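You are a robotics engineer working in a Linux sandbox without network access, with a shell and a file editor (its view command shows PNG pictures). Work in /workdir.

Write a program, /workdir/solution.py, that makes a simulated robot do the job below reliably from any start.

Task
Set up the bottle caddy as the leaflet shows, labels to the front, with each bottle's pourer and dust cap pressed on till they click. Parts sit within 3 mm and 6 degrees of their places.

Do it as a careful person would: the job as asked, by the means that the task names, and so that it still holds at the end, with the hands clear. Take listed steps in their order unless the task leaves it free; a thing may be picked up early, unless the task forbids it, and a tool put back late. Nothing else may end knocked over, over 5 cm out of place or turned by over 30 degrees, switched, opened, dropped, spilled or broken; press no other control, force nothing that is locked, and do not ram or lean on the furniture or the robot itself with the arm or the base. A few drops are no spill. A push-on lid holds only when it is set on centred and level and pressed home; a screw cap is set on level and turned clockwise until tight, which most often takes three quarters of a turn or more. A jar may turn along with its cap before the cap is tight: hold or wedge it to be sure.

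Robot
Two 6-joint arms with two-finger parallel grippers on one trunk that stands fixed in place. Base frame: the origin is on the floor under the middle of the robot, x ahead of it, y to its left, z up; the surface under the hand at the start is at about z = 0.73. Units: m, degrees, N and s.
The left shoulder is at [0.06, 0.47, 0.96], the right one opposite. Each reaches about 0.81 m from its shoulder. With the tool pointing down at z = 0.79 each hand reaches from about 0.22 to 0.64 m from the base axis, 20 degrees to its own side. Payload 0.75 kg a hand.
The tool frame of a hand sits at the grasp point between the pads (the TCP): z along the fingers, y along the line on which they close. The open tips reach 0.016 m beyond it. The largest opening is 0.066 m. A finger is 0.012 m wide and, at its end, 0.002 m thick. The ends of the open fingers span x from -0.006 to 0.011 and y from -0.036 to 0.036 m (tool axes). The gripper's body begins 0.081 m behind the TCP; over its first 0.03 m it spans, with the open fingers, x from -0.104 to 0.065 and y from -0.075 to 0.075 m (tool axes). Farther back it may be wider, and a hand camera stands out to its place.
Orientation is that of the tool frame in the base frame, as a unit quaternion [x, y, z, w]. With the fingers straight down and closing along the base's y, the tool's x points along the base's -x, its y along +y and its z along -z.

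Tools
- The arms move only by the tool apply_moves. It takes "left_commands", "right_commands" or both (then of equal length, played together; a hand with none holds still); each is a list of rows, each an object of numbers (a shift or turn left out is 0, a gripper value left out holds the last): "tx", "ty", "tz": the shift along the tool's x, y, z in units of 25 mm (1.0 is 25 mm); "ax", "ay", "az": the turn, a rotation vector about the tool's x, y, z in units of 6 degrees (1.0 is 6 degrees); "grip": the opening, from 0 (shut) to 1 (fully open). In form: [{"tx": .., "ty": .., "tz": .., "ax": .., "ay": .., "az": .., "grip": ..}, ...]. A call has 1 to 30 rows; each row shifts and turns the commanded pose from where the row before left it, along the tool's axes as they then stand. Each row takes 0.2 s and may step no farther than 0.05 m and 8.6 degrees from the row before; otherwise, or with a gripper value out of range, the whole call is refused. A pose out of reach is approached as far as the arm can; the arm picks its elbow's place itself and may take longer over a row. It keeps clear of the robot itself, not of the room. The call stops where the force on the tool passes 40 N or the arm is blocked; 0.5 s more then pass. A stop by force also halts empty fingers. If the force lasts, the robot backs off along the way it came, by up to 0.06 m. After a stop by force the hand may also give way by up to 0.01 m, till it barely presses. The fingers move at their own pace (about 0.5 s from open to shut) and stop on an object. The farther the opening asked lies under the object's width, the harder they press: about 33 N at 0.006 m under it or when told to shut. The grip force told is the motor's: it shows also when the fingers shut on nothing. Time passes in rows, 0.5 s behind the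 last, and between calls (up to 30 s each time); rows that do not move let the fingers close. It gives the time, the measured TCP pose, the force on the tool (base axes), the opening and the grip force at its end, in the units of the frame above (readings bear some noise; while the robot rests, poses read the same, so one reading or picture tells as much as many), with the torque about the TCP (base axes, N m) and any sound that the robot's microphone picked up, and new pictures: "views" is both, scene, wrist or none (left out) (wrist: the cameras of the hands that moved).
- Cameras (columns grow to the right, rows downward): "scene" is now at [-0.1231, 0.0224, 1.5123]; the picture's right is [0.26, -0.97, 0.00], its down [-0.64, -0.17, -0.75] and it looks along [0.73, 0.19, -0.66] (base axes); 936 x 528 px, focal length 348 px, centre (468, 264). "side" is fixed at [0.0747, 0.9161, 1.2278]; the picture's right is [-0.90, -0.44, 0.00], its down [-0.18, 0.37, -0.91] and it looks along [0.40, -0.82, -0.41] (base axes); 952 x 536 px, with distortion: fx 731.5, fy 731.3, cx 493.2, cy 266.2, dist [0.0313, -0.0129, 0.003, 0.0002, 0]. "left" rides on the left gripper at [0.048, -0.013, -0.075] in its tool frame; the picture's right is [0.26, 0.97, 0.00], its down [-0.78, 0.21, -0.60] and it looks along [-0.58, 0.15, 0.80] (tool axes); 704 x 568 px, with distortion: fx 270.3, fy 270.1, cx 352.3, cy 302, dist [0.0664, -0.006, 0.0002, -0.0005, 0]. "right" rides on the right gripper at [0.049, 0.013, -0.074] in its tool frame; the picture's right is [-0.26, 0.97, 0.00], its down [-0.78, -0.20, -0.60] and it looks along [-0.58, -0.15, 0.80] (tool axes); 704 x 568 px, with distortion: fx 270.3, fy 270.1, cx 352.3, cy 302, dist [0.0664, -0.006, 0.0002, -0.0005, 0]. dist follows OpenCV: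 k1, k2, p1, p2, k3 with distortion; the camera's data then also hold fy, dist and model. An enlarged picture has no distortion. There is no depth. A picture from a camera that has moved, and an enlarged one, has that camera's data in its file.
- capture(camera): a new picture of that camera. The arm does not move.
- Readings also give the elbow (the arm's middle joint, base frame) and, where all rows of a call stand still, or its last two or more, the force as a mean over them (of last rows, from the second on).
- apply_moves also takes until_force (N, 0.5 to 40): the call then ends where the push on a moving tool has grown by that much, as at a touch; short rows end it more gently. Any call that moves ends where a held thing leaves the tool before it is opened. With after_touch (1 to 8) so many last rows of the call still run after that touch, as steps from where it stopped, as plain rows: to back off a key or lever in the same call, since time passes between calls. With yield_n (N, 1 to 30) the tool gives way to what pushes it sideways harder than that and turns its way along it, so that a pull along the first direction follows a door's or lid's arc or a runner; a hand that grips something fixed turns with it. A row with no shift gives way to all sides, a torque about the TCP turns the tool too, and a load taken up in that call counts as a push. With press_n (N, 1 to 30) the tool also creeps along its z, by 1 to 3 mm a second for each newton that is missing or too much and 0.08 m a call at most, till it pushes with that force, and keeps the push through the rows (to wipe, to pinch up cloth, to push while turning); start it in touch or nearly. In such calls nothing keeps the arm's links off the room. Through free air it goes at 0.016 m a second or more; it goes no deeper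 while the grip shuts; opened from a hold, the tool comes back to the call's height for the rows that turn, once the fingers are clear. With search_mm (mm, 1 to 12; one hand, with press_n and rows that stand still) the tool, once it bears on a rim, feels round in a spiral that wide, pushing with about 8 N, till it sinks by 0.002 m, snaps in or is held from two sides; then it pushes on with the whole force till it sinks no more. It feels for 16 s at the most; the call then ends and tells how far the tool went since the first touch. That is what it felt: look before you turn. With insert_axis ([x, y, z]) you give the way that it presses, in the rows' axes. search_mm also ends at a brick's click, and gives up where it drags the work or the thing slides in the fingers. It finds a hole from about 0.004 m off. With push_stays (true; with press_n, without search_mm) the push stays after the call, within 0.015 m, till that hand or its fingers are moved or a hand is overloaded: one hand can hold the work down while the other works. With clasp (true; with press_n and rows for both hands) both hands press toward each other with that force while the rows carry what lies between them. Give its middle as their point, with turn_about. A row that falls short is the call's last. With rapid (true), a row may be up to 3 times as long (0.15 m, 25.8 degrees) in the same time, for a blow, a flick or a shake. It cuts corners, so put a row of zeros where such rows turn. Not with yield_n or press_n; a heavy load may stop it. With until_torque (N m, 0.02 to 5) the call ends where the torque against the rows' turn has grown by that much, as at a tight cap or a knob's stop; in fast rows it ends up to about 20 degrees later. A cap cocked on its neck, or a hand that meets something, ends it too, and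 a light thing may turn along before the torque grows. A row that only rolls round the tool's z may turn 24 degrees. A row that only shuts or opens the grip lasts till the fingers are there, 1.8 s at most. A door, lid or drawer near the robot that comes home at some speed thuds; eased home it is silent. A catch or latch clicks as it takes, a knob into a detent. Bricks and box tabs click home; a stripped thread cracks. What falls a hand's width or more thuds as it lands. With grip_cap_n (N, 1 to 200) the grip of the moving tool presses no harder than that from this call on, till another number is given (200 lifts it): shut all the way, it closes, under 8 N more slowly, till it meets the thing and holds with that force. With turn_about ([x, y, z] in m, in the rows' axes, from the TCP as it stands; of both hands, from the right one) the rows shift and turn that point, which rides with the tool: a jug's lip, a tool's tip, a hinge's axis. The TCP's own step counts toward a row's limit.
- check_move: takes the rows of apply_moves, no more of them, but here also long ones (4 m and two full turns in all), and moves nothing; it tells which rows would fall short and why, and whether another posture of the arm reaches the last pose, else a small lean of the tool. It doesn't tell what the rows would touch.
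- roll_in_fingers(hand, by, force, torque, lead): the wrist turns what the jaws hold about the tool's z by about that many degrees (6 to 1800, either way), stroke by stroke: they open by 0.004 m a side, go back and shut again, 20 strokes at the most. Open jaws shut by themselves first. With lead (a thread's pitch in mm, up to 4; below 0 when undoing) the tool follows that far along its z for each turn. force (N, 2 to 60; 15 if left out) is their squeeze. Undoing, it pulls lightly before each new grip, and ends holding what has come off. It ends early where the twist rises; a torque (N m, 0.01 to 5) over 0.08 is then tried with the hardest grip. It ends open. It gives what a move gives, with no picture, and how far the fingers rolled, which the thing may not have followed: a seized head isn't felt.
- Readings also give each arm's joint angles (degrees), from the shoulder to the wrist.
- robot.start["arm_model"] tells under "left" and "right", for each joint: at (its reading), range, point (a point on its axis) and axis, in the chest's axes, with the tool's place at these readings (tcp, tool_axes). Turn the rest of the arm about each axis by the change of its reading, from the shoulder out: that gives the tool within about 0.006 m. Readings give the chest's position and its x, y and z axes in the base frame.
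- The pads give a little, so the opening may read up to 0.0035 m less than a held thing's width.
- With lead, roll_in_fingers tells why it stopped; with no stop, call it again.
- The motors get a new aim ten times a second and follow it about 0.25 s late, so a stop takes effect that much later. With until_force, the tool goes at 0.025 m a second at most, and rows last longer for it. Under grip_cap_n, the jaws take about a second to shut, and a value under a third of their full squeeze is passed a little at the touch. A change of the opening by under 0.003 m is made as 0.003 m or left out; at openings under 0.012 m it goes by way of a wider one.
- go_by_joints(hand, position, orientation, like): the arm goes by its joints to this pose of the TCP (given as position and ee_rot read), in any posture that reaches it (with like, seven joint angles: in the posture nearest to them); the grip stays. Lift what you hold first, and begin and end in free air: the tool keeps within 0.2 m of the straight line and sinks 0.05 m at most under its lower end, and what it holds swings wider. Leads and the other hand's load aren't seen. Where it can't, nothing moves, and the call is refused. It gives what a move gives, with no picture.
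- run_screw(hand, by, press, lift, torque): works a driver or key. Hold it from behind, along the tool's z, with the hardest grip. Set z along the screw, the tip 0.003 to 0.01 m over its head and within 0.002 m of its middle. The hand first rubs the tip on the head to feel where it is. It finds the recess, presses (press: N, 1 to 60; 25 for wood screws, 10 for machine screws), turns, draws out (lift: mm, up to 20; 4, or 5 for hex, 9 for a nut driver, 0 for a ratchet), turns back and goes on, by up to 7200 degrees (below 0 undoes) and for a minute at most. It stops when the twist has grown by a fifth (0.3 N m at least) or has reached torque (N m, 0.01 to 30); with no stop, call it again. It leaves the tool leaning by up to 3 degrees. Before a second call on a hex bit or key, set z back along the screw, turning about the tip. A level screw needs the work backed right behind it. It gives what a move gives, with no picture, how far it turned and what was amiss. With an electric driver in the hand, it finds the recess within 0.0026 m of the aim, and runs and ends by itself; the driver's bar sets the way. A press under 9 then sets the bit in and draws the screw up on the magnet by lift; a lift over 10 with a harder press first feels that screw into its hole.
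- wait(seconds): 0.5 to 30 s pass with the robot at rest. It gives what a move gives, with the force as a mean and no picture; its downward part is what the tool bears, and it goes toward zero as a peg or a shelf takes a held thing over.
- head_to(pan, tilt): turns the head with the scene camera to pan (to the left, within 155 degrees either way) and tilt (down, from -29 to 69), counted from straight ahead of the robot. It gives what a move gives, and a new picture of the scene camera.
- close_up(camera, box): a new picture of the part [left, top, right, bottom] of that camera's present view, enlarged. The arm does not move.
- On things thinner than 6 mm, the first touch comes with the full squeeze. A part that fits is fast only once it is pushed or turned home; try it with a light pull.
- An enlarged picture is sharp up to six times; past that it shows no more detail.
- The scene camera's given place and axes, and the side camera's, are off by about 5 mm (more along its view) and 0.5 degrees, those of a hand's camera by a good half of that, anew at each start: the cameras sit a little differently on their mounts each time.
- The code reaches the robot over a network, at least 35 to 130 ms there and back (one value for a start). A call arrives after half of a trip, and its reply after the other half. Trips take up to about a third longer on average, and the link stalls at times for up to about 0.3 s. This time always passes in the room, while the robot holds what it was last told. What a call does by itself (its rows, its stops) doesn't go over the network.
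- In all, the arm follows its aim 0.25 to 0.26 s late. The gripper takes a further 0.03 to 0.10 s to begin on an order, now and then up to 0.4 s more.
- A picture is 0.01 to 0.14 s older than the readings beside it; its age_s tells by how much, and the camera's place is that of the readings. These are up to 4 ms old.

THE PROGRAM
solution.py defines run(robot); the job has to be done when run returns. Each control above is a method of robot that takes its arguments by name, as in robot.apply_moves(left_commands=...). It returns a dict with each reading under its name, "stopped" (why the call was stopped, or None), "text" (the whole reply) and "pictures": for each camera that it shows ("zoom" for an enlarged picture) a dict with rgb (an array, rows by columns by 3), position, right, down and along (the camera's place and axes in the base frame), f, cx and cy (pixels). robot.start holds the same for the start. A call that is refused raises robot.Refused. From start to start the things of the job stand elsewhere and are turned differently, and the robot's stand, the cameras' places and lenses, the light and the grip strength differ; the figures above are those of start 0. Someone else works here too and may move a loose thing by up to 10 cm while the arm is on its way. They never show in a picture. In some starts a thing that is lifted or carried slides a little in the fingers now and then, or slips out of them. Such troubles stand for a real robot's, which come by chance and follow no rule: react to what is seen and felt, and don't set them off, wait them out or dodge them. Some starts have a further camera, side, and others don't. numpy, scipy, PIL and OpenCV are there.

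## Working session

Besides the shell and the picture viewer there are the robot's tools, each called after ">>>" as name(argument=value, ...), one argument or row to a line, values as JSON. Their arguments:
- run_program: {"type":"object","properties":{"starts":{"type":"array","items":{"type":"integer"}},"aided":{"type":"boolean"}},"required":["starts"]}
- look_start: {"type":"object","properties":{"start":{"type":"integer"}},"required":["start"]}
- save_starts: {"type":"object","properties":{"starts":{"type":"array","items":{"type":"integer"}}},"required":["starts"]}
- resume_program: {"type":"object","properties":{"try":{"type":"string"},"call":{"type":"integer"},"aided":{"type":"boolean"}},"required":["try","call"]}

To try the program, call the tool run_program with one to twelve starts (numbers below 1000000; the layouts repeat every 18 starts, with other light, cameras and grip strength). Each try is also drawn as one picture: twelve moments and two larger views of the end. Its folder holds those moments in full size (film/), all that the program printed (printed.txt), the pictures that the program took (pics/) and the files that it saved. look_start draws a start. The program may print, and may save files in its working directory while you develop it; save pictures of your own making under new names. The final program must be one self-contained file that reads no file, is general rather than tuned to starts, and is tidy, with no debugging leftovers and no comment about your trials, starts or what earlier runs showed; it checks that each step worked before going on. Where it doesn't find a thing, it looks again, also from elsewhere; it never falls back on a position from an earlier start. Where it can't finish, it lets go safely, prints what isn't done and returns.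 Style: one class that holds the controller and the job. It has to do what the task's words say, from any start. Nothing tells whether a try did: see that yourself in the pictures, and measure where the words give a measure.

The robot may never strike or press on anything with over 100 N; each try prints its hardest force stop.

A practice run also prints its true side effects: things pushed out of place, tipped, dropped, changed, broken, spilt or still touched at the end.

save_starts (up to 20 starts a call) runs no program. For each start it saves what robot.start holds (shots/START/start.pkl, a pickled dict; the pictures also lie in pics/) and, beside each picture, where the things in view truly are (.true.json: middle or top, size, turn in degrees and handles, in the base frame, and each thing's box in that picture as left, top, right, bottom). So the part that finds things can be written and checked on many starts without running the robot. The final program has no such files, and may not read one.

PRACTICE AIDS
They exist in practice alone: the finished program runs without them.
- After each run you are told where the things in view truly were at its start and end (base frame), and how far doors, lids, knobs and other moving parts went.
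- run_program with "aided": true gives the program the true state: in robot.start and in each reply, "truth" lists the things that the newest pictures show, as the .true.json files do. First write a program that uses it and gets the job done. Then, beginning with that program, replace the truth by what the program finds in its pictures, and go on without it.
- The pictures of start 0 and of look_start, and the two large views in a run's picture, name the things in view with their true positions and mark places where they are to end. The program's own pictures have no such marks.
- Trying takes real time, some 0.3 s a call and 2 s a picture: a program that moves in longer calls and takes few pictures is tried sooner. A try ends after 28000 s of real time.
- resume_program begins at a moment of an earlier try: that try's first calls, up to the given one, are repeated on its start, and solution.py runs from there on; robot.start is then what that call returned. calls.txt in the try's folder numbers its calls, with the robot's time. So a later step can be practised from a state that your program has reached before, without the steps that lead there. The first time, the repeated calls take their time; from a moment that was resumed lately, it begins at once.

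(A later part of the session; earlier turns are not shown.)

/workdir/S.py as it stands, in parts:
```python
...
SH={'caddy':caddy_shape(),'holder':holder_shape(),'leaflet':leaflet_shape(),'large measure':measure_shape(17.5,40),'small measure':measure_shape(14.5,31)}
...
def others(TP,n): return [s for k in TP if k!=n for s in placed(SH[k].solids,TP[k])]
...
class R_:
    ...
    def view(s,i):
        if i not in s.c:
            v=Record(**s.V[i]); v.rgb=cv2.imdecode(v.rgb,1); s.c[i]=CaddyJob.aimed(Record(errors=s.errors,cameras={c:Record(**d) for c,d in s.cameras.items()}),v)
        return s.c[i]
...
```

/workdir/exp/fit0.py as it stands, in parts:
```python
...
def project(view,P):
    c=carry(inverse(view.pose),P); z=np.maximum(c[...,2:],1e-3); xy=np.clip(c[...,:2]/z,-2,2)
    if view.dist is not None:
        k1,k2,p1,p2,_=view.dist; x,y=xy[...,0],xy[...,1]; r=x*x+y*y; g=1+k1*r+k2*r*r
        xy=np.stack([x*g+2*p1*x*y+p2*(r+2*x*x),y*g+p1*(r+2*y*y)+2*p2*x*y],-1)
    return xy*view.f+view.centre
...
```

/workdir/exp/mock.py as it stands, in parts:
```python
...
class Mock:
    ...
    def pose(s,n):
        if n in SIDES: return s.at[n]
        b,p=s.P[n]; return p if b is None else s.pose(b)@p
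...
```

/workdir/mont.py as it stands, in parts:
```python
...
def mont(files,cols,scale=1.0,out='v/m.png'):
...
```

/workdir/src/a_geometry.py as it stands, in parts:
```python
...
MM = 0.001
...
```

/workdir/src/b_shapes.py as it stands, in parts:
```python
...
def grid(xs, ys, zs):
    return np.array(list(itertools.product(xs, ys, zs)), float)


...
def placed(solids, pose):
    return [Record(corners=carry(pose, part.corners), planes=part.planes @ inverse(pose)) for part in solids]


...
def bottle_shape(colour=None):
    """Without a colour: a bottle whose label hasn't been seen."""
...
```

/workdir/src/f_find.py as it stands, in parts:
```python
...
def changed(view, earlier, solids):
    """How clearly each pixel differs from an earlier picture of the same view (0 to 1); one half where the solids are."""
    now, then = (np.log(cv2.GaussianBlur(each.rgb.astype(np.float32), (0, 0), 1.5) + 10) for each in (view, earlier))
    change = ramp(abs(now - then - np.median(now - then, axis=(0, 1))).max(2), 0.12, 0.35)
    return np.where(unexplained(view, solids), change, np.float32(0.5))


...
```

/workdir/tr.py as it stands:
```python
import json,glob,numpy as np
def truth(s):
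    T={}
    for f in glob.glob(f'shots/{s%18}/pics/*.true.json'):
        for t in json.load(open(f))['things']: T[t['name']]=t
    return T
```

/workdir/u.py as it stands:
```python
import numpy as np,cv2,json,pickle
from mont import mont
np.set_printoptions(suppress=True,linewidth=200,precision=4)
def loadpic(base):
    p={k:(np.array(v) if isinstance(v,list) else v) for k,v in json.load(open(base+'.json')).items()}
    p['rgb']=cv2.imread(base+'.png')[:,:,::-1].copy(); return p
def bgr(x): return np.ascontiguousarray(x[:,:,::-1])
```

>>> run_program(
  starts=[136,141,150,151,152,153],
  aided=true,
)

```text
start 136: the program ran to its end; ended at 1397 s after 529 calls; force stops 0; side effects: none; picture: runs/019_start136/film.png
truly, at the start (base frame, m): bottle caddy middle [0.487, 0.022, 0.748], turned -92.0 degrees; square vermouth bottle middle [0.596, 0.395, 0.794], turned 53.0 degrees; square red bitter bottle middle [0.498, 0.245, 0.794], turned -105.0 degrees; square pimento dram bottle middle [0.574, 0.261, 0.794], turned -57.0 degrees; large thimble measure middle [0.343, 0.377, 0.75], turned 15.0 degrees; small thimble measure middle [0.506, 0.382, 0.745], turned 4.0 degrees; green pourer middle [0.493, -0.205, 0.774], turned -89.0 degrees; green dust cap middle [0.61, -0.166, 0.742], turned -123.0 degrees; red pourer middle [0.553, -0.205, 0.774], turned -89.0 degrees; red dust cap middle [0.378, -0.146, 0.737], turned 12.0 degrees; yellow pourer middle [0.433, -0.206, 0.774], turned -89.0 degrees; yellow dust cap middle [0.557, -0.267, 0.742], turned -84.0 degrees; pourer holder middle [0.493, -0.205, 0.742], turned -89.0 degrees
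truly, at the end (base frame, m): bottle caddy middle [0.487, 0.022, 0.748], turned -92.0 degrees; square vermouth bottle middle [0.492, 0.127, 0.804], turned -90.0 degrees; square red bitter bottle middle [0.488, 0.057, 0.804], turned -93.0 degrees; square pimento dram bottle middle [0.301, 0.121, 0.794], turned -135.0 degrees; large thimble measure middle [0.34, 0.378, 0.75], turned 15.0 degrees; small thimble measure middle [0.368, 0.364, 0.745], turned -9.0 degrees; green pourer middle [0.493, -0.205, 0.774], turned -89.0 degrees; green dust cap middle [0.61, -0.166, 0.742], turned -123.0 degrees; red pourer middle [0.553, -0.205, 0.774], turned -89.0 degrees; red dust cap middle [0.378, -0.146, 0.737], turned 12.0 degrees; yellow pourer middle [0.433, -0.206, 0.774], turned -89.0 degrees; yellow dust cap middle [0.557, -0.267, 0.742], turned -84.0 degrees; green mailer left inner wall middle [0.255, -0.673, 0.731], turned to 0.0 degrees (shut 90.0, open 0.0); green mailer left wall top middle [0.255, -0.703, 0.731], turned to 0.0 degrees (shut 90.0, open 0.0); cherry pick middle [0.395, 0.589, 0.753], turned -90.0 degrees; green mailer left outer wall middle [0.255, -0.734, 0.731], turned to -0.0 degrees (shut 90.0, open 0.0)
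truly, parts that move: green mailer left inner wall turns from 90 (shut) to 0 (open) degrees: 0 at the start, 0 to 0 on the way, 0 at the end; green mailer left wall top turns from 90 (shut) to 0 (open) degrees: 0 at the start, 0 to 0 on the way, 0 at the end; green mailer left outer wall turns from 90 (shut) to 0 (open) degrees: -0 at the start, -0 to -0 on the way, -0 at the end; green mailer left front ear turns from 90 (shut) to 0 (open) degrees: -0 at the start, -0 to -0 on the way, -0 at the end
Trying again: dropped.
Trying again: the yellow bottle can't be brought there as it is held.
Trying again: the left arm has no clear way.
Trying again: the left arm has no clear way.
Trying again: the left arm has no clear way.
Trying again: the left arm has no clear way.
Trying again: the left arm has no clear way.
Trying again: the left arm has no clear way.
Trying again: the left arm has no clear way.
Trying again: the left arm has no clear way.
Trying again: the yellow bottle isn't where it was.
Trying again: dropped.
Trying again: the green bottle isn't where it was.
Trying again: the left arm stopped: stopped in row 12 (left hand): the held thing left the tool; the commanded pose is now the measured one.
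Trying again: the left arm stopped: stopped in row 8 (left hand): the held thing left the tool; the commanded pose is now the measured one.
Not done: yellow bottle, green pourer, red pourer, yellow pourer, green cap, red cap, yellow cap, large measure, small measure.
calls 529 sim 1396.4 real 1427 cpu 354

start 141: the program ran to its end; ended at 2742 s after 1238 calls; force stops 0; side effects: none; picture: runs/019_start141/film.png
truly, at the start (base frame, m): bottle caddy middle [0.57, 0.019, 0.748], turned -92.0 degrees; square vermouth bottle middle [0.459, 0.338, 0.794], turned 88.0 degrees; square red bitter bottle middle [0.454, 0.179, 0.794], turned -44.0 degrees; square pimento dram bottle middle [0.558, 0.232, 0.794], turned 7.0 degrees; large thimble measure middle [0.42, 0.031, 0.75], turned -24.0 degrees; small thimble measure middle [0.443, -0.031, 0.745], turned -40.0 degrees; green pourer middle [0.474, -0.202, 0.774], turned -87.0 degrees; green dust cap middle [0.611, -0.287, 0.742], turned -59.0 degrees; red pourer middle [0.534, -0.199, 0.774], turned -87.0 degrees; red dust cap middle [0.334, -0.205, 0.742], turned -114.0 degrees; yellow pourer middle [0.414, -0.205, 0.774], turned -87.0 degrees; yellow dust cap middle [0.616, -0.248, 0.742], turned -60.0 degrees; pourer holder middle [0.474, -0.202, 0.742], turned -87.0 degrees
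truly, at the end (base frame, m): bottle caddy middle [0.57, 0.019, 0.748], turned -92.0 degrees; square vermouth bottle middle [0.574, 0.123, 0.804], turned -93.0 degrees; square red bitter bottle middle [0.571, 0.054, 0.804], turned -92.0 degrees; square pimento dram bottle middle [0.568, -0.017, 0.804], turned -92.0 degrees; large thimble measure middle [0.583, -0.077, 0.774], turned -52.0 degrees; small thimble measure middle [0.55, -0.118, 0.769], turned -62.0 degrees; green pourer middle [0.574, 0.123, 0.884], turned -24.0 degrees; green dust cap middle [0.574, 0.123, 0.916], turned -13.0 degrees; red pourer middle [0.571, 0.054, 0.884], turned 56.0 degrees; red dust cap middle [0.571, 0.054, 0.916], turned 119.0 degrees; yellow pourer middle [0.568, -0.017, 0.884], turned 142.0 degrees; yellow dust cap middle [0.568, -0.017, 0.916], turned -74.0 degrees; green mailer left inner wall middle [0.255, -0.673, 0.731], turned to 0.0 degrees (shut 90.0, open 0.0); green mailer left wall top middle [0.255, -0.703, 0.731], turned to 0.0 degrees (shut 90.0, open 0.0); cherry pick middle [0.395, 0.589, 0.753], turned -90.0 degrees; green mailer left outer wall middle [0.255, -0.734, 0.731], turned to -0.0 degrees (shut 90.0, open 0.0)
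truly, parts that move: green mailer left inner wall turns from 90 (shut) to 0 (open) degrees: 0 at the start, 0 to 0 on the way, 0 at the end; green mailer left wall top turns from 90 (shut) to 0 (open) degrees: 0 at the start, 0 to 0 on the way, 0 at the end; green mailer left outer wall turns from 90 (shut) to 0 (open) degrees: -0 at the start, -0 to -0 on the way, -0 at the end; green mailer left front ear turns from 90 (shut) to 0 (open) degrees: -0 at the start, -0 to -0 on the way, -0 at the end; green mailer left lid wing turns from 90 (shut) to 0 (open) degrees: 0 at the start, 0 to 0 on the way, 0 at the end
Trying again: dropped.
Trying again: the right arm stopped: stopped in row 9 (right hand): the held thing left the tool; the commanded pose is now the measured one.
Trying again: the left arm stopped: stopped in row 9 (left hand): the held thing left the tool; the commanded pose is now the measured one.
Trying again: dropped.
Trying again: the green bottle isn't where it was.
Trying again: dropped.
Trying again: the red cap isn't where it was.
The caddy is set up.
calls 1238 sim 2741.8 real 2302 cpu 484

start 150: the program ran to its end; ended at 1284 s after 478 calls; force stops 0; side effects: none; picture: runs/019_start150/film.png
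truly, at the start (base frame, m): bottle caddy middle [0.493, 0.029, 0.748], turned -111.0 degrees; square vermouth bottle middle [0.619, 0.393, 0.794], turned -113.0 degrees; square red bitter bottle middle [0.385, 0.252, 0.794], turned 29.0 degrees; square pimento dram bottle middle [0.595, 0.268, 0.794], turned -42.0 degrees; large thimble measure middle [0.332, 0.131, 0.75], turned 121.0 degrees; small thimble measure middle [0.394, 0.346, 0.745], turned 154.0 degrees; green pourer middle [0.482, -0.198, 0.774], turned -83.0 degrees; green dust cap middle [0.566, -0.261, 0.742], turned -104.0 degrees; red pourer middle [0.542, -0.19, 0.774], turned -83.0 degrees; red dust cap middle [0.343, -0.186, 0.742], turned -69.0 degrees; yellow pourer middle [0.423, -0.205, 0.774], turned -83.0 degrees; yellow dust cap middle [0.502, -0.286, 0.742], turned -71.0 degrees; pourer holder middle [0.482, -0.198, 0.742], turned -83.0 degrees; leaflet middle [0.73, -0.042, 0.863], turned -84.0 degrees
truly, at the end (base frame, m): bottle caddy middle [0.493, 0.029, 0.748], turned -111.0 degrees; square vermouth bottle middle [0.711, 0.371, 0.753], turned -115.0 degrees; square red bitter bottle middle [0.506, 0.061, 0.804], turned -111.0 degrees; square pimento dram bottle middle [0.481, -0.003, 0.804], turned -111.0 degrees; large thimble measure middle [0.332, 0.131, 0.75], turned 121.0 degrees; small thimble measure middle [0.394, 0.346, 0.745], turned 154.0 degrees; green pourer middle [0.482, -0.198, 0.774], turned -83.0 degrees; green dust cap middle [0.566, -0.261, 0.742], turned -104.0 degrees; red pourer middle [0.542, -0.19, 0.774], turned -83.0 degrees; red dust cap middle [0.343, -0.186, 0.742], turned -69.0 degrees; yellow pourer middle [0.423, -0.205, 0.774], turned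 -83.0 degrees; yellow dust cap middle [0.502, -0.286, 0.742], turned -71.0 degrees; green mailer left inner wall middle [0.255, -0.673, 0.731], turned to 0.0 degrees (shut 90.0, open 0.0); green mailer left wall top middle [0.255, -0.703, 0.731], turned to 0.0 degrees (shut 90.0, open 0.0); cherry pick middle [0.395, 0.589, 0.753], turned -90.0 degrees; green mailer left outer wall middle [0.255, -0.734, 0.731], turned to -0.0 degrees (shut 90.0, open 0.0)
truly, parts that move: green mailer left inner wall turns from 90 (shut) to 0 (open) degrees: 0 at the start, 0 to 0 on the way, 0 at the end; green mailer left wall top turns from 90 (shut) to 0 (open) degrees: 0 at the start, 0 to 0 on the way, 0 at the end; green mailer left outer wall turns from 90 (shut) to 0 (open) degrees: -0 at the start, -0 to -0 on the way, -0 at the end; green mailer left front ear turns from 90 (shut) to 0 (open) degrees: -0 at the start, -0 to -0 on the way, -0 at the end
Trying again: dropped.
Trying again: the green bottle isn't found.
Trying again: the green bottle isn't found.
Trying again: the green bottle isn't found.
Not done: green bottle, green pourer, red pourer, yellow pourer, green cap, red cap, yellow cap, large measure, small measure.
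calls 478 sim 1282.2 real 1331 cpu 348

start 151: the program ran to its end; ended at 1760 s after 926 calls; force stops 0; side effects: none; picture: runs/019_start151/film.png
truly, at the start (base frame, m): bottle caddy middle [0.546, 0.037, 0.748], turned -113.0 degrees; square vermouth bottle middle [0.553, 0.381, 0.794], turned -76.0 degrees; square red bitter bottle middle [0.347, 0.167, 0.794], turned -65.0 degrees; square pimento dram bottle middle [0.602, 0.263, 0.794], turned -107.0 degrees; large thimble measure middle [0.368, -0.014, 0.75], turned 104.0 degrees; small thimble measure middle [0.287, -0.066, 0.745], turned -162.0 degrees; green pourer middle [0.542, -0.184, 0.774], turned -88.0 degrees; green dust cap middle [0.664, -0.177, 0.742], turned -86.0 degrees; red pourer middle [0.602, -0.181, 0.774], turned -88.0 degrees; red dust cap middle [0.558, -0.298, 0.737], turned -176.0 degrees; yellow pourer middle [0.482, -0.186, 0.774], turned -88.0 degrees; yellow dust cap middle [0.605, -0.274, 0.742], turned -78.0 degrees; pourer holder middle [0.542, -0.184, 0.742], turned -88.0 degrees
truly, at the end (base frame, m): bottle caddy middle [0.546, 0.037, 0.748], turned -113.0 degrees; square vermouth bottle middle [0.588, 0.134, 0.804], turned -113.0 degrees; square red bitter bottle middle [0.561, 0.07, 0.804], turned -113.0 degrees; square pimento dram bottle middle [0.533, 0.004, 0.804], turned -113.0 degrees; large thimble measure middle [0.526, -0.056, 0.774], turned 22.0 degrees; small thimble measure middle [0.48, -0.083, 0.769], turned -66.0 degrees; green pourer middle [0.588, 0.134, 0.884], turned 20.0 degrees; green dust cap middle [0.588, 0.134, 0.916], turned 18.0 degrees; red pourer middle [0.561, 0.07, 0.884], turned -106.0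 degrees; red dust cap middle [0.561, 0.07, 0.916], turned -117.0 degrees; yellow pourer middle [0.533, 0.004, 0.884], turned -26.0 degrees; yellow dust cap middle [0.533, 0.004, 0.916], turned -15.0 degrees; green mailer left inner wall middle [0.255, -0.673, 0.731], turned to 0.0 degrees (shut 90.0, open 0.0); green mailer left wall top middle [0.255, -0.703, 0.731], turned to 0.0 degrees (shut 90.0, open 0.0); cherry pick middle [0.395, 0.589, 0.753], turned -90.0 degrees; green mailer left outer wall middle [0.255, -0.734, 0.731], turned to -0.0 degrees (shut 90.0, open 0.0)
truly, parts that move: green mailer left inner wall turns from 90 (shut) to 0 (open) degrees: 0 at the start, 0 to 0 on the way, 0 at the end; green mailer left wall top turns from 90 (shut) to 0 (open) degrees: 0 at the start, 0 to 0 on the way, 0 at the end; green mailer left outer wall turns from 90 (shut) to 0 (open) degrees: -0 at the start, -0 to -0 on the way, -0 at the end; green mailer left front ear turns from 90 (shut) to 0 (open) degrees: -0 at the start, -0 to -0 on the way, -0 at the end
Trying again: dropped.
Trying again: no grip brings the yellow bottle to its place.
Trying again: dropped.
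Trying again: the yellow bottle isn't where it was.
Trying again: the green cap isn't where it was.
Trying again: dropped.
Trying again: the green cap needs another grip.
Trying again: the green cap needs another grip.
Trying again: the green cap needs another grip.
Trying again: the caddy isn't where it was.
The caddy is set up.
calls 926 sim 1760.2 real 1652 cpu 287

start 152: the program ran to its end; ended at 3091 s after 1259 calls; force stops 0; side effects: none; picture: runs/019_start152/film.png
truly, at the start (base frame, m): bottle caddy middle [0.561, -0.031, 0.748], turned -88.0 degrees; square vermouth bottle middle [0.659, 0.248, 0.794], turned 148.0 degrees; square red bitter bottle middle [0.408, 0.071, 0.794], turned 134.0 degrees; square pimento dram bottle middle [0.562, 0.215, 0.794], turned -129.0 degrees; large thimble measure middle [0.316, 0.029, 0.75], turned 31.0 degrees; small thimble measure middle [0.316, -0.12, 0.745], turned -138.0 degrees; green pourer middle [0.527, -0.266, 0.774], turned -102.0 degrees; green dust cap middle [0.591, -0.397, 0.742], turned -65.0 degrees; red pourer middle [0.585, -0.278, 0.774], turned -102.0 degrees; red dust cap middle [0.471, -0.354, 0.742], turned -83.0 degrees; yellow pourer middle [0.468, -0.253, 0.774], turned -102.0 degrees; yellow dust cap middle [0.397, -0.339, 0.742], turned -53.0 degrees; pourer holder middle [0.527, -0.266, 0.742], turned -102.0 degrees
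truly, at the end (base frame, m): bottle caddy middle [0.561, -0.031, 0.748], turned -88.0 degrees; square vermouth bottle middle [0.557, 0.075, 0.804], turned -86.0 degrees; square red bitter bottle middle [0.559, 0.004, 0.804], turned -88.0 degrees; square pimento dram bottle middle [0.561, -0.066, 0.804], turned -87.0 degrees; large thimble measure middle [0.581, -0.124, 0.774], turned 131.0 degrees; small thimble measure middle [0.55, -0.169, 0.769], turned -164.0 degrees; green pourer middle [0.557, 0.075, 0.884], turned -73.0 degrees; green dust cap middle [0.557, 0.075, 0.916], turned 54.0 degrees; red pourer middle [0.559, 0.004, 0.884], turned -135.0 degrees; red dust cap middle [0.559, 0.004, 0.916], turned -161.0 degrees; yellow pourer middle [0.561, -0.066, 0.884], turned -4.0 degrees; yellow dust cap middle [0.561, -0.066, 0.916], turned 140.0 degrees; cherry pick middle [0.395, 0.489, 0.753], turned -90.0 degrees; green mailer left inner wall middle [0.255, -0.773, 0.731], turned to 0.0 degrees (shut 90.0, open 0.0); garnish rest middle [0.395, 0.465, 0.743], turned -90.0 degrees; green mailer left wall top middle [0.255, -0.803, 0.731], turned to 0.0 degrees (shut 90.0, open 0.0)
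truly, parts that move: green mailer left inner wall turns from 90 (shut) to 0 (open) degrees: 0 at the start, 0 to 0 on the way, 0 at the end; green mailer left wall top turns from 90 (shut) to 0 (open) degrees: 0 at the start, 0 to 0 on the way, 0 at the end; green mailer left outer wall turns from 90 (shut) to 0 (open) degrees: -0 at the start, -0 to -0 on the way, -0 at the end; green mailer left front ear turns from 90 (shut) to 0 (open) degrees: -0 at the start, -0 to -0 on the way, -0 at the end
Trying again: dropped.
Trying again: the yellow bottle isn't where it was.
Trying again: dropped.
Trying again: dropped.
The caddy is set up.
calls 1259 sim 3090.4 real 2503 cpu 555

start 153: the program ran to its end; ended at 1253 s after 471 calls; force stops 0; side effects: none; picture: runs/019_start153/film.png
truly, at the start (base frame, m): bottle caddy middle [0.467, -0.051, 0.748], turned -91.0 degrees; square vermouth bottle middle [0.602, 0.26, 0.794], turned -102.0 degrees; square red bitter bottle middle [0.35, 0.093, 0.794], turned 99.0 degrees; square pimento dram bottle middle [0.525, 0.169, 0.794], turned 44.0 degrees; large thimble measure middle [0.41, 0.165, 0.75], turned 144.0 degrees; small thimble measure middle [0.572, 0.062, 0.745], turned 115.0 degrees; green pourer middle [0.456, -0.28, 0.774], turned -97.0 degrees; green dust cap middle [0.578, -0.276, 0.737], turned -58.0 degrees; red pourer middle [0.516, -0.287, 0.774], turned -97.0 degrees; red dust cap middle [0.326, -0.339, 0.742], turned -107.0 degrees; yellow pourer middle [0.397, -0.272, 0.774], turned -97.0 degrees; yellow dust cap middle [0.499, -0.404, 0.742], turned -125.0 degrees; pourer holder middle [0.456, -0.28, 0.742], turned -97.0 degrees
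truly, at the end (base frame, m): bottle caddy middle [0.467, -0.051, 0.748], turned -91.0 degrees; square vermouth bottle middle [0.698, 0.317, 0.759], turned -58.0 degrees; square red bitter bottle middle [0.467, -0.015, 0.804], turned -90.0 degrees; square pimento dram bottle middle [0.466, -0.087, 0.804], turned -91.0 degrees; large thimble measure middle [0.41, 0.165, 0.75], turned 144.0 degrees; small thimble measure middle [0.405, -0.083, 0.745], turned 88.0 degrees; green pourer middle [0.456, -0.28, 0.774], turned -97.0 degrees; green dust cap middle [0.578, -0.276, 0.737], turned -58.0 degrees; red pourer middle [0.516, -0.287, 0.774], turned -97.0 degrees; red dust cap middle [0.326, -0.339, 0.742], turned -107.0 degrees; yellow pourer middle [0.397, -0.272, 0.774], turned -97.0 degrees; yellow dust cap middle [0.499, -0.404, 0.742], turned -125.0 degrees; cherry pick middle [0.395, 0.489, 0.753], turned -90.0 degrees; green mailer left inner wall middle [0.255, -0.773, 0.731], turned to 0.0 degrees (shut 90.0, open 0.0); garnish rest middle [0.395, 0.465, 0.743], turned -90.0 degrees; kumquat middle [0.395, 0.42, 0.751], turned -90.0 degrees
truly, parts that move: green mailer left inner wall turns from 90 (shut) to 0 (open) degrees: 0 at the start, 0 to 0 on the way, 0 at the end; green mailer left wall top turns from 90 (shut) to 0 (open) degrees: 0 at the start, 0 to 0 on the way, 0 at the end; green mailer left outer wall turns from 90 (shut) to 0 (open) degrees: -0 at the start, -0 to -0 on the way, -0 at the end; green mailer left front ear turns from 90 (shut) to 0 (open) degrees: -0 at the start, -0 to -0 on the way, -0 at the end
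Trying again: dropped.
Trying again: dropped.
Trying again: the green bottle isn't found.
Trying again: the green bottle isn't found.
Trying again: the green bottle isn't where it was.
Not done: green bottle, green pourer, red pourer, yellow pourer, green cap, red cap, yellow cap, large measure, small measure.
calls 471 sim 1252.9 real 1291 cpu 321
```

```bash
cd /workdir; cat > lg.sh <<'EOF'
#!/bin/bash
# lg.sh run from to : brief log
awk -v a=${2:-0} -v b=${3:-99999} '$1>=a && $1<=b' runs/$1/log.txt | grep -v "settle\| at \[\|land\|enter\|fit#\|back_off\|  press \|heard snap" | sed 's/stopped in row.*hand): //; s/; the commanded.*//; s/\.[0-9]\([] ]\)/\1/g' | awk '{k=$3 $4 $5 $8} !(k==p && /NONE/) {print} {p=k}' | cut -c1-140
EOF
chmod +x lg.sh; ./lg.sh 019_start136 110; echo; ./lg.sh 019_start141 120 800 | grep -v shut
```

```text
 113   336 find green bottle #..187 1 [594 392 730] tilt 0 m 0.53 t 0.89 unread TRUE [1 2 -0] tilt 0 age 0
 118   356 find green bottle #..205 1 [594 392 730] tilt 0 m 0.53 t 0.89 unread TRUE [1 2 -0] tilt 0 age 0
 121   356 pick yellow bottle
 129   380  shut 26.40 26.10
 130   383 insert left
 131   387  ** DROP yellow bottle tilted [589 277 778]
 134   391  !! SETBACK dropped
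 154   439 fallen? green bottle case 0 [594 392 730] 4 views
 154   439 find green bottle #..234 1 [599 394 729] tilt 1 m 0.51 t 0.78 unread TRUE [-1 0 0] tilt 0 age 0
 169   497 fallen? yellow bottle case 1 [552 235 730] 4 views
 169   497 find yellow bottle #..234 1 [576 270 731] tilt 26 m 0.49 t 0.77 unread TRUE [6 4 5] tilt 31 age 0
 169   497 pick yellow bottle
 177   523  shut 26.70 26.20
 178   526 set_down left
 178   526  !! SETBACK the yellow bottle can't be brought there as it is held
 179   528 !! SETBACK the left arm has no clear way
 180   530 !! SETBACK the left arm has no clear way
 181   533 !! SETBACK the left arm has no clear way
 182   535 !! SETBACK the left arm has no clear way
 183   538 !! SETBACK the left arm has no clear way
 184   540 !! SETBACK the left arm has no clear way
 185   543 !! SETBACK the left arm has no clear way
 186   546 !! SETBACK the left arm has no clear way
 191   555 put_aside left
 191   555  set_down left
 210   582   !! SETBACK the yellow bottle isn't where it was
 232   642 fallen? green bottle case 2 [310 120 730] 4 views
 245   697 fallen? green bottle case 3 [599 394 730] 4 views
 245   697 find green bottle #..273 2 [598 394 729] tilt 2 m 0.52 t 0.79 unread TRUE [-1 0 0] tilt 0 age 0
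 262   765 fallen? yellow bottle case 4 [306 120 730] 4 views
 262   765 find yellow bottle #..273 1 [298 119 729] tilt 1 m 0.57 t 0.72  TRUE [1 1 0] tilt 0 age 0
 262   765 pick red bottle
 269   796  shut 27.00 26.20
 270   800 insert left
 290   830 pick green bottle
 301   848  shut 26.70 25.30
 302   851 set_down left
 303   856  ** DROP green bottle tilted [626 398 777]
 306   860  !! SETBACK dropped
 328   910 fallen? green bottle case 5 [514 380 730] 4 views
 328   910 find green bottle #..313 1 [588 390 760] tilt 91 m 0.63 t 0.52  TRUE [-0 2 -0] tilt 90 age 0
 343   974 fallen? small measure case 6 [366 356 730] 4 views
 343   974 find small measure #..313 1 [367 362 731] tilt 1 m 0.72 t 0.95  TRUE [0 1 -1] tilt 0 age 0
 343   974 pick green bottle
 348   990  !! SETBACK the green bottle isn't where it was
 366  1036 fallen? green bottle case 7 [462 408 730] 4 views
 366  1036 find green bottle #..330 1 [525 410 751] tilt 89 m 0.53 t 0.79  TRUE [-0 2 0] tilt 90 age 0
 366  1036 pick green bottle
 374  1063  shut 46.80 26.40
 375  1067  >> stopped the held thing left the tool
 375  1067  !! SETBACK the left arm stopped: the held thing left the tool
 397  1116 fallen? green bottle case 8 [454 404 730] 4 views
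 397  1116 find green bottle #..347 1 [518 404 751] tilt 90 m 0.50 t 0.68  TRUE [0 1 0] tilt 90 age 0
 397  1116 pick green bottle
 406  1151  shut 46.80 25.80
 407  1156 set_down left
 425  1184 pick green bottle
 436  1204  shut 45.60 26.20
 437  1209 set_down left
 458  1244 pick green bottle
 466  1258  shut 26.70 26.00
 467  1261  >> stopped the held thing left the tool
 467  1261  !! SETBACK the left arm stopped: the held thing left the tool
 489  1320 fallen? green bottle case 9 [364 208 730] 4 views
 489  1320 find green bottle #..410 1 [360 214 729] tilt 0 m 0.57 t 0.84  TRUE [0 1 0] tilt 0 age 0
 489  1320 pick green bottle
 497  1350  shut 26.00 25.70
 498  1353 insert left
 516  1379   wiggle [0 -0 20] F [2 -3 6] gap 26.00
 517  1380   wiggle [-0 0 18] F [2 -3 2] gap 26.00

 140   393 fallen? yellow bottle case 0 [450 224 730] 4 views
 155   453 fallen? yellow bottle case 1 [570 260 730] 4 views
 155   453 find yellow bottle #..160 1 [556 202 747] tilt 88 m 0.51 t 0.59 unread TRUE [-0 3 3] tilt 90 age 0
 155   453 pick yellow bottle
 173   498 set_down left
 197   534 find yellow bottle #..207 1 [324 -0 730] tilt 0 m 0.57 t 0.72 unread TRUE [4 0 -0] tilt 0 age 0
 205   557 find yellow bottle #..231 1 [325 -0 729] tilt 0 m 0.52 t 0.78 unread TRUE [3 0 0] tilt 0 age 0
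 211   574 find yellow bottle #..255 1 [327 -1 729] tilt 0 m 0.51 t 0.77 unread TRUE [1 1 0] tilt 0 age 0
 219   596 find yellow bottle #..285 1 [328 -0 729] tilt 0 m 0.48 t 0.72 unread TRUE [0 0 0] tilt 0 age 0
 219   596 pick yellow bottle
 227   618 set_down right
 228   621  >> stopped the held thing left the tool
 228   621  !! SETBACK the right arm stopped: the held thing left the tool
 252   684 fallen? yellow bottle case 2 [270 -120 730] 4 views
 269   753 fallen? yellow bottle case 3 [314 -99 730] 4 views
 269   753 find yellow bottle #..300 0 NONE TRUE [275 -145 759] tilt 90 age 0
 316   877 pick red bottle
 331   903  >> stopped the held thing left the tool
 331   903  !! SETBACK the left arm stopped: the held thing left the tool
 353   958 fallen? red bottle case 4 [455 170 730] 4 views
 353   958 find red bottle #..545 1 [458 170 728] tilt 1 m 0.54 t 0.88  TRUE [-1 2 1] tilt 0 age 0
 370  1027 fallen? yellow bottle case 5 [270 -120 730] 4 views
 387  1090 fallen? yellow bottle case 6 [314 -99 730] 4 views
 387  1090 find yellow bottle #..545 0 NONE TRUE [275 -145 759] tilt 90 age 0
 391  1090 pick red bottle
 399  1123 insert left
 436  1167 find yellow bottle #..641 0 NONE TRUE [275 -145 759] tilt 90 age 0
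 436  1167 pick green bottle
 448  1193 insert left
 449  1198  ** DROP green bottle tilted [472 308 779]
 452  1202  !! SETBACK dropped
 474  1253 fallen? green bottle case 7 [514 400 730] 4 views
 489  1309 fallen? green bottle case 8 [455 371 730] 4 views
 489  1309 find green bottle #..655 2 [520 338 750] tilt 89 m 0.51 t 0.81 unread TRUE [-1 2 1] tilt 90 age 0
 506  1375 fallen? yellow bottle case 9 [270 -120 730] 4 views
 523  1442 fallen? yellow bottle case 10 [314 -99 730] 4 views
 523  1442 find yellow bottle #..655 1 [297 -88 744] tilt 83 m 0.42 t 0.68 unread TRUE [-0 2 7] tilt 90 age 0
 523  1442 pick green bottle
 532  1476 set_down left
 550  1506 pick green bottle
 561  1532 set_down left
 576  1553  !! SETBACK the green bottle isn't where it was
 596  1613 fallen? green bottle case 11 [300 -0 730] 4 views
 596  1613 find green bottle #..702 1 [304 -0 729] tilt 1 m 0.60 t 0.73  TRUE [-0 1 1] tilt 0 age 0
 613  1676 fallen? yellow bottle case 12 [270 -120 730] 4 views
 630  1740 fallen? yellow bottle case 13 [297 -88 730] 4 views
 630  1740 find yellow bottle #..702 1 [298 -90 738] tilt 82 m 0.44 t 0.71 unread TRUE [-1 4 10] tilt 90 age 0
 630  1740 pick yellow bottle
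 641  1773 set_down right
 661  1800 pick yellow bottle
 669  1816 insert right
 692  1850 pick green bottle
 703  1872 insert left
 726  1907 pick green pourer
 739  1931 set_down right
 757  1956 pick green pourer
 769  1980 insert left
 770  1983  ** DROP green pourer 14/23 [488 8 870]
 771  1985  >> heard thud
 773  1988  !! SETBACK dropped
 795  2047 fallen? green pourer case 14 [462 -104 730] 4 views
 795  2047 find green pourer #..817 1 [481 -81 746] tilt 91 m 0.57 t 0.97  TRUE [-0 1 -0] tilt 90 age 0
 795  2047 pick green pourer
```

```bash
cd /workdir; awk '$1>=630 && $1<=670' runs/019_start141/log.txt | grep "shut\|fit#" | cut -c1-170 | head -14; echo; awk '$1>=343 && $1<=348' runs/019_start136/log.txt | grep "fit#" | cut -c1-170| head -2; ./lg.sh 019_start150 170 300 | grep -v shut; echo; ./lg.sh 019_start153 130 | grep -v shut | grep -v "NONE.*age [1-9]" | head -40
```

```text
 634  1761  fit#702 pick yellow bottle [3.0 1.7 0.9 -1.0 -0.9 -1.4] m 0.54 t 0.87 s 0.95 true-fit [-2.4 2.1 9.3] yaw -2 tilt 90
 634  1761  fit#703 pick yellow bottle [-5.3 0.7 -4.6 3.8 -2.0 -3.3] m 0.31 t 0.67 s 0.99 true-fit [0.7 4.7 10.8] yaw -172 tilt 90
 634  1761  fit#704 pick yellow bottle [4.1 1.0 -0.7 -1.9 -0.9 -1.9] m 0.55 t 0.88 s 0.94 true-fit [-3.0 2.4 10.0] yaw -2 tilt 90
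 634  1761  fit#705 pick yellow bottle [16.4 -4.9 3.4 -3.3 0.6 5.5] m 0.29 t 0.58 s 1.00 true-fit [-11.6 8.1 11.1] yaw -177 tilt 90
 640  1770  shut 24.80 29.20
 644  1778  fit#706 check_hold yellow bottle [-0.2 -0.3 0.1 -0.1 0.1 0.1] m 0.21 t 0.63 s 0.90 true-fit [-15.6 4.0 0.2] yaw 12 tilt 26
 644  1778  fit#707 check_hold yellow bottle [0.9 -0.5 -1.4 -0.1 0.0 0.0] m 0.22 t 0.65 s 0.90 true-fit [-16.7 4.1 1.8] yaw 12 tilt 26
 644  1778  fit#708 check_hold yellow bottle [-37.7 6.7 -3.1 3.6 20.0 0.9] m 0.36 t 0.84 s 0.87 true-fit [0.1 0.8 7.5] yaw 13 tilt 26
 647  1782  fit#709 check_hold yellow bottle [0.1 0.1 0.0 0.1 -0.0 -0.1] m 0.18 t 0.53 s 0.87 true-fit [-13.2 2.6 -7.9] yaw 14 tilt 4
 647  1782  fit#710 check_hold yellow bottle [0.1 -0.4 -0.7 -0.0 0.5 -0.2] m 0.18 t 0.54 s 0.87 true-fit [-13.7 2.9 -7.4] yaw 13 tilt 4
 647  1782  fit#711 check_hold yellow bottle [-38.2 7.8 -17.0 3.5 22.2 2.6] m 0.42 t 0.82 s 0.90 true-fit [0.9 -0.8 5.4] yaw 9 tilt 4
 647  1782  fit#712 check_hold yellow bottle [-0.1 0.7 -0.1 0.3 0.0 0.9] m 0.38 t 0.83 s 0.89 true-fit [-0.6 -0.4 4.5] yaw 10 tilt 4
 647  1782  fit#713 check_hold yellow bottle [-0.9 1.0 -0.1 0.4 0.4 1.0] m 0.38 t 0.84 s 0.89 true-fit [-0.2 -0.6 4.5] yaw 10 tilt 4
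 647  1782  fit#714 check_hold yellow bottle [-6.3 1.8 1.5 0.7 3.1 3.3] m 0.44 t 0.85 s 0.90 true-fit [2.1 -1.2 3.0] yaw 8 tilt 4

 347   990  fit#313 pick green bottle [2.2 -3.3 -1.7 0.7 3.7 -5.3] m 0.10 t 0.22 s 1.00 true-fit [-66.1 38.1 -9.1] yaw 80 tilt 90
 347   990  fit#314 pick green bottle [-1.8 1.4 0.1 -5.2 2.7 -4.1] m 0.12 t 0.17 s 0.91 true-fit [-62.9 43.9 -3.4] yaw -107 tilt 90
 186   429 pick green bottle
 195   447 insert left
 196   451  ** DROP green bottle tilted [631 417 780]
 199   455  !! SETBACK dropped
 221   510 fallen? green bottle case 0 [686 368 730] 4 views
 236   560 fallen? green bottle case 1 [604 370 730] 4 views
 236   560 find green bottle #..207 0 NONE TRUE [711 371 753] tilt 90 age 0
 292   708 fallen? green bottle case 2 [686 368 730] 4 views

 131   349 find small measure #..170 0 NONE TRUE [405 -83 745] tilt 0 age 0
 131   349 pick yellow bottle
 139   368 set_down left
 159   395 find small measure #..196 0 NONE TRUE [405 -83 745] tilt 0 age 0
 159   395 pick yellow bottle
 173   420 insert right
 206   460 find small measure #..227 0 NONE TRUE [405 -83 745] tilt 0 age 0
 206   460 pick red bottle
 215   483 insert left
 231   507   wiggle [0 -0 18] F [1 -1 2] gap 26.90
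 246   525 find small measure #..257 0 NONE TRUE [405 -83 745] tilt 0 age 0
 246   525 pick green bottle
 257   545 insert left
 258   550  ** DROP green bottle tilted [625 275 781]
 261   553  !! SETBACK dropped
 283   610 fallen? green bottle case 0 [686 324 730] 4 views
 298   666 fallen? green bottle case 1 [578 238 730] 4 views
 298   666 find green bottle #..271 0 NONE TRUE [698 317 759] tilt 90 age 0
 315   738 fallen? small measure case 2 [726 344 730] 4 views
 315   738 find small measure #..271 1 [700 315 760] tilt 99 m 0.69 t 0.45  TRUE [-288 -411 -13] tilt 0 age 0
 318   738 find green bottle #..304 0 NONE TRUE [698 317 759] tilt 90 age 0
 348   844 fallen? green bottle case 3 [710 328 730] 1 views
 361   893 fallen? green bottle case 4 [578 238 730] 4 views
 361   893 find green bottle #..461 0 NONE TRUE [698 317 759] tilt 90 age 0
 403  1009 fallen? green bottle case 5 [710 328 730] 1 views
 418  1061 fallen? green bottle case 6 [578 238 730] 4 views
 418  1061 find green bottle #..678 1 [625 269 751] tilt 74 m 0.52 t 0.93 unread TRUE [23 10 -10] tilt 90 age 0
 418  1061 pick green bottle
 424  1087  !! SETBACK the green bottle isn't where it was
 431  1099 fallen? green bottle case 7 [710 328 730] 1 views
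 444  1143 fallen? green bottle case 8 [625 269 730] 4 views
 444  1143 find green bottle #..695 0 NONE TRUE [698 317 759] tilt 90 age 0
```

```bash
cd /workdir; cat >> S.py <<'EOF'
def case(R,k):
    f=Record(**R.finds[k]); fixed=('caddy','holder','leaflet'); f.V=[R.view(i) for i in f.views]; f.model=bottle_shape() if 'bottle' in f.name else SH[f.name]
    parts=[Record(**x) for x in f.old]+[s for n,p in f.things.items() if n not in fixed for s in placed(SH[n].solids,p)]
    f.changes=[(R.view(a),changed(R.view(a),R.view(b),parts)) for a,b in zip(f.zones,f.before)]; f.screens=others(f.things,f.name); f.c=np.array(f.truth['centre'])
    f.supports=[s for n in fixed[:2] for s in placed(SH[n].solids,f.things[n])]; return f
def around(v,c,r,size=300):
    p=project(v,c+r*grid((-1,1),(-1,1),(-.5,.5))); m=project(v,c[None])[0]; k=size/np.ptp(p,axis=0).max()
    return (255*(cv2.warpAffine(bgr(v.rgb),np.c_[np.eye(2)*k,size/2-k*m],(size,size),flags=cv2.INTER_CUBIC)/255)**.7).astype(np.uint8)
EOF
cat > /tmp/q.py <<'EOF'
from S import *
ims=[]
for run,k in (('019_start141',1),('019_start141',2),('019_start150',0),('019_start153',1)):
    R=R_(run); f=case(R,k); a=[around(v,f.c,.09,300) for v in f.V]; ims+=a+[a[0]*0]*(4-len(a)); print(f.name,[np.round((v.pose[:3,3]-f.c)/MM) for v in f.V])
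mont(ims,4,1,'v/a.png')
EOF
./py /tmp/q.py
```

```text
yellow bottle [array([-620., -217.,  740.]), array([ 78., 173., 198.]), array([-52.,  42., 196.]), array([ 93.,  15., 235.])]
yellow bottle [array([-402.,  146.,  734.]), array([-69., 139., 190.]), array([-70., -88., 189.]), array([127.,  28., 190.])]
green bottle [array([-841., -366.,  742.]), array([ -6.,  21., 240.]), array([-160.,    1.,  197.]), array([ -8., -37., 239.])]
green bottle [array([-825., -315.,  736.]), array([-119.,   58.,  194.]), array([-257.,  -78.,  192.]), array([-105., -106.,  235.])]
```

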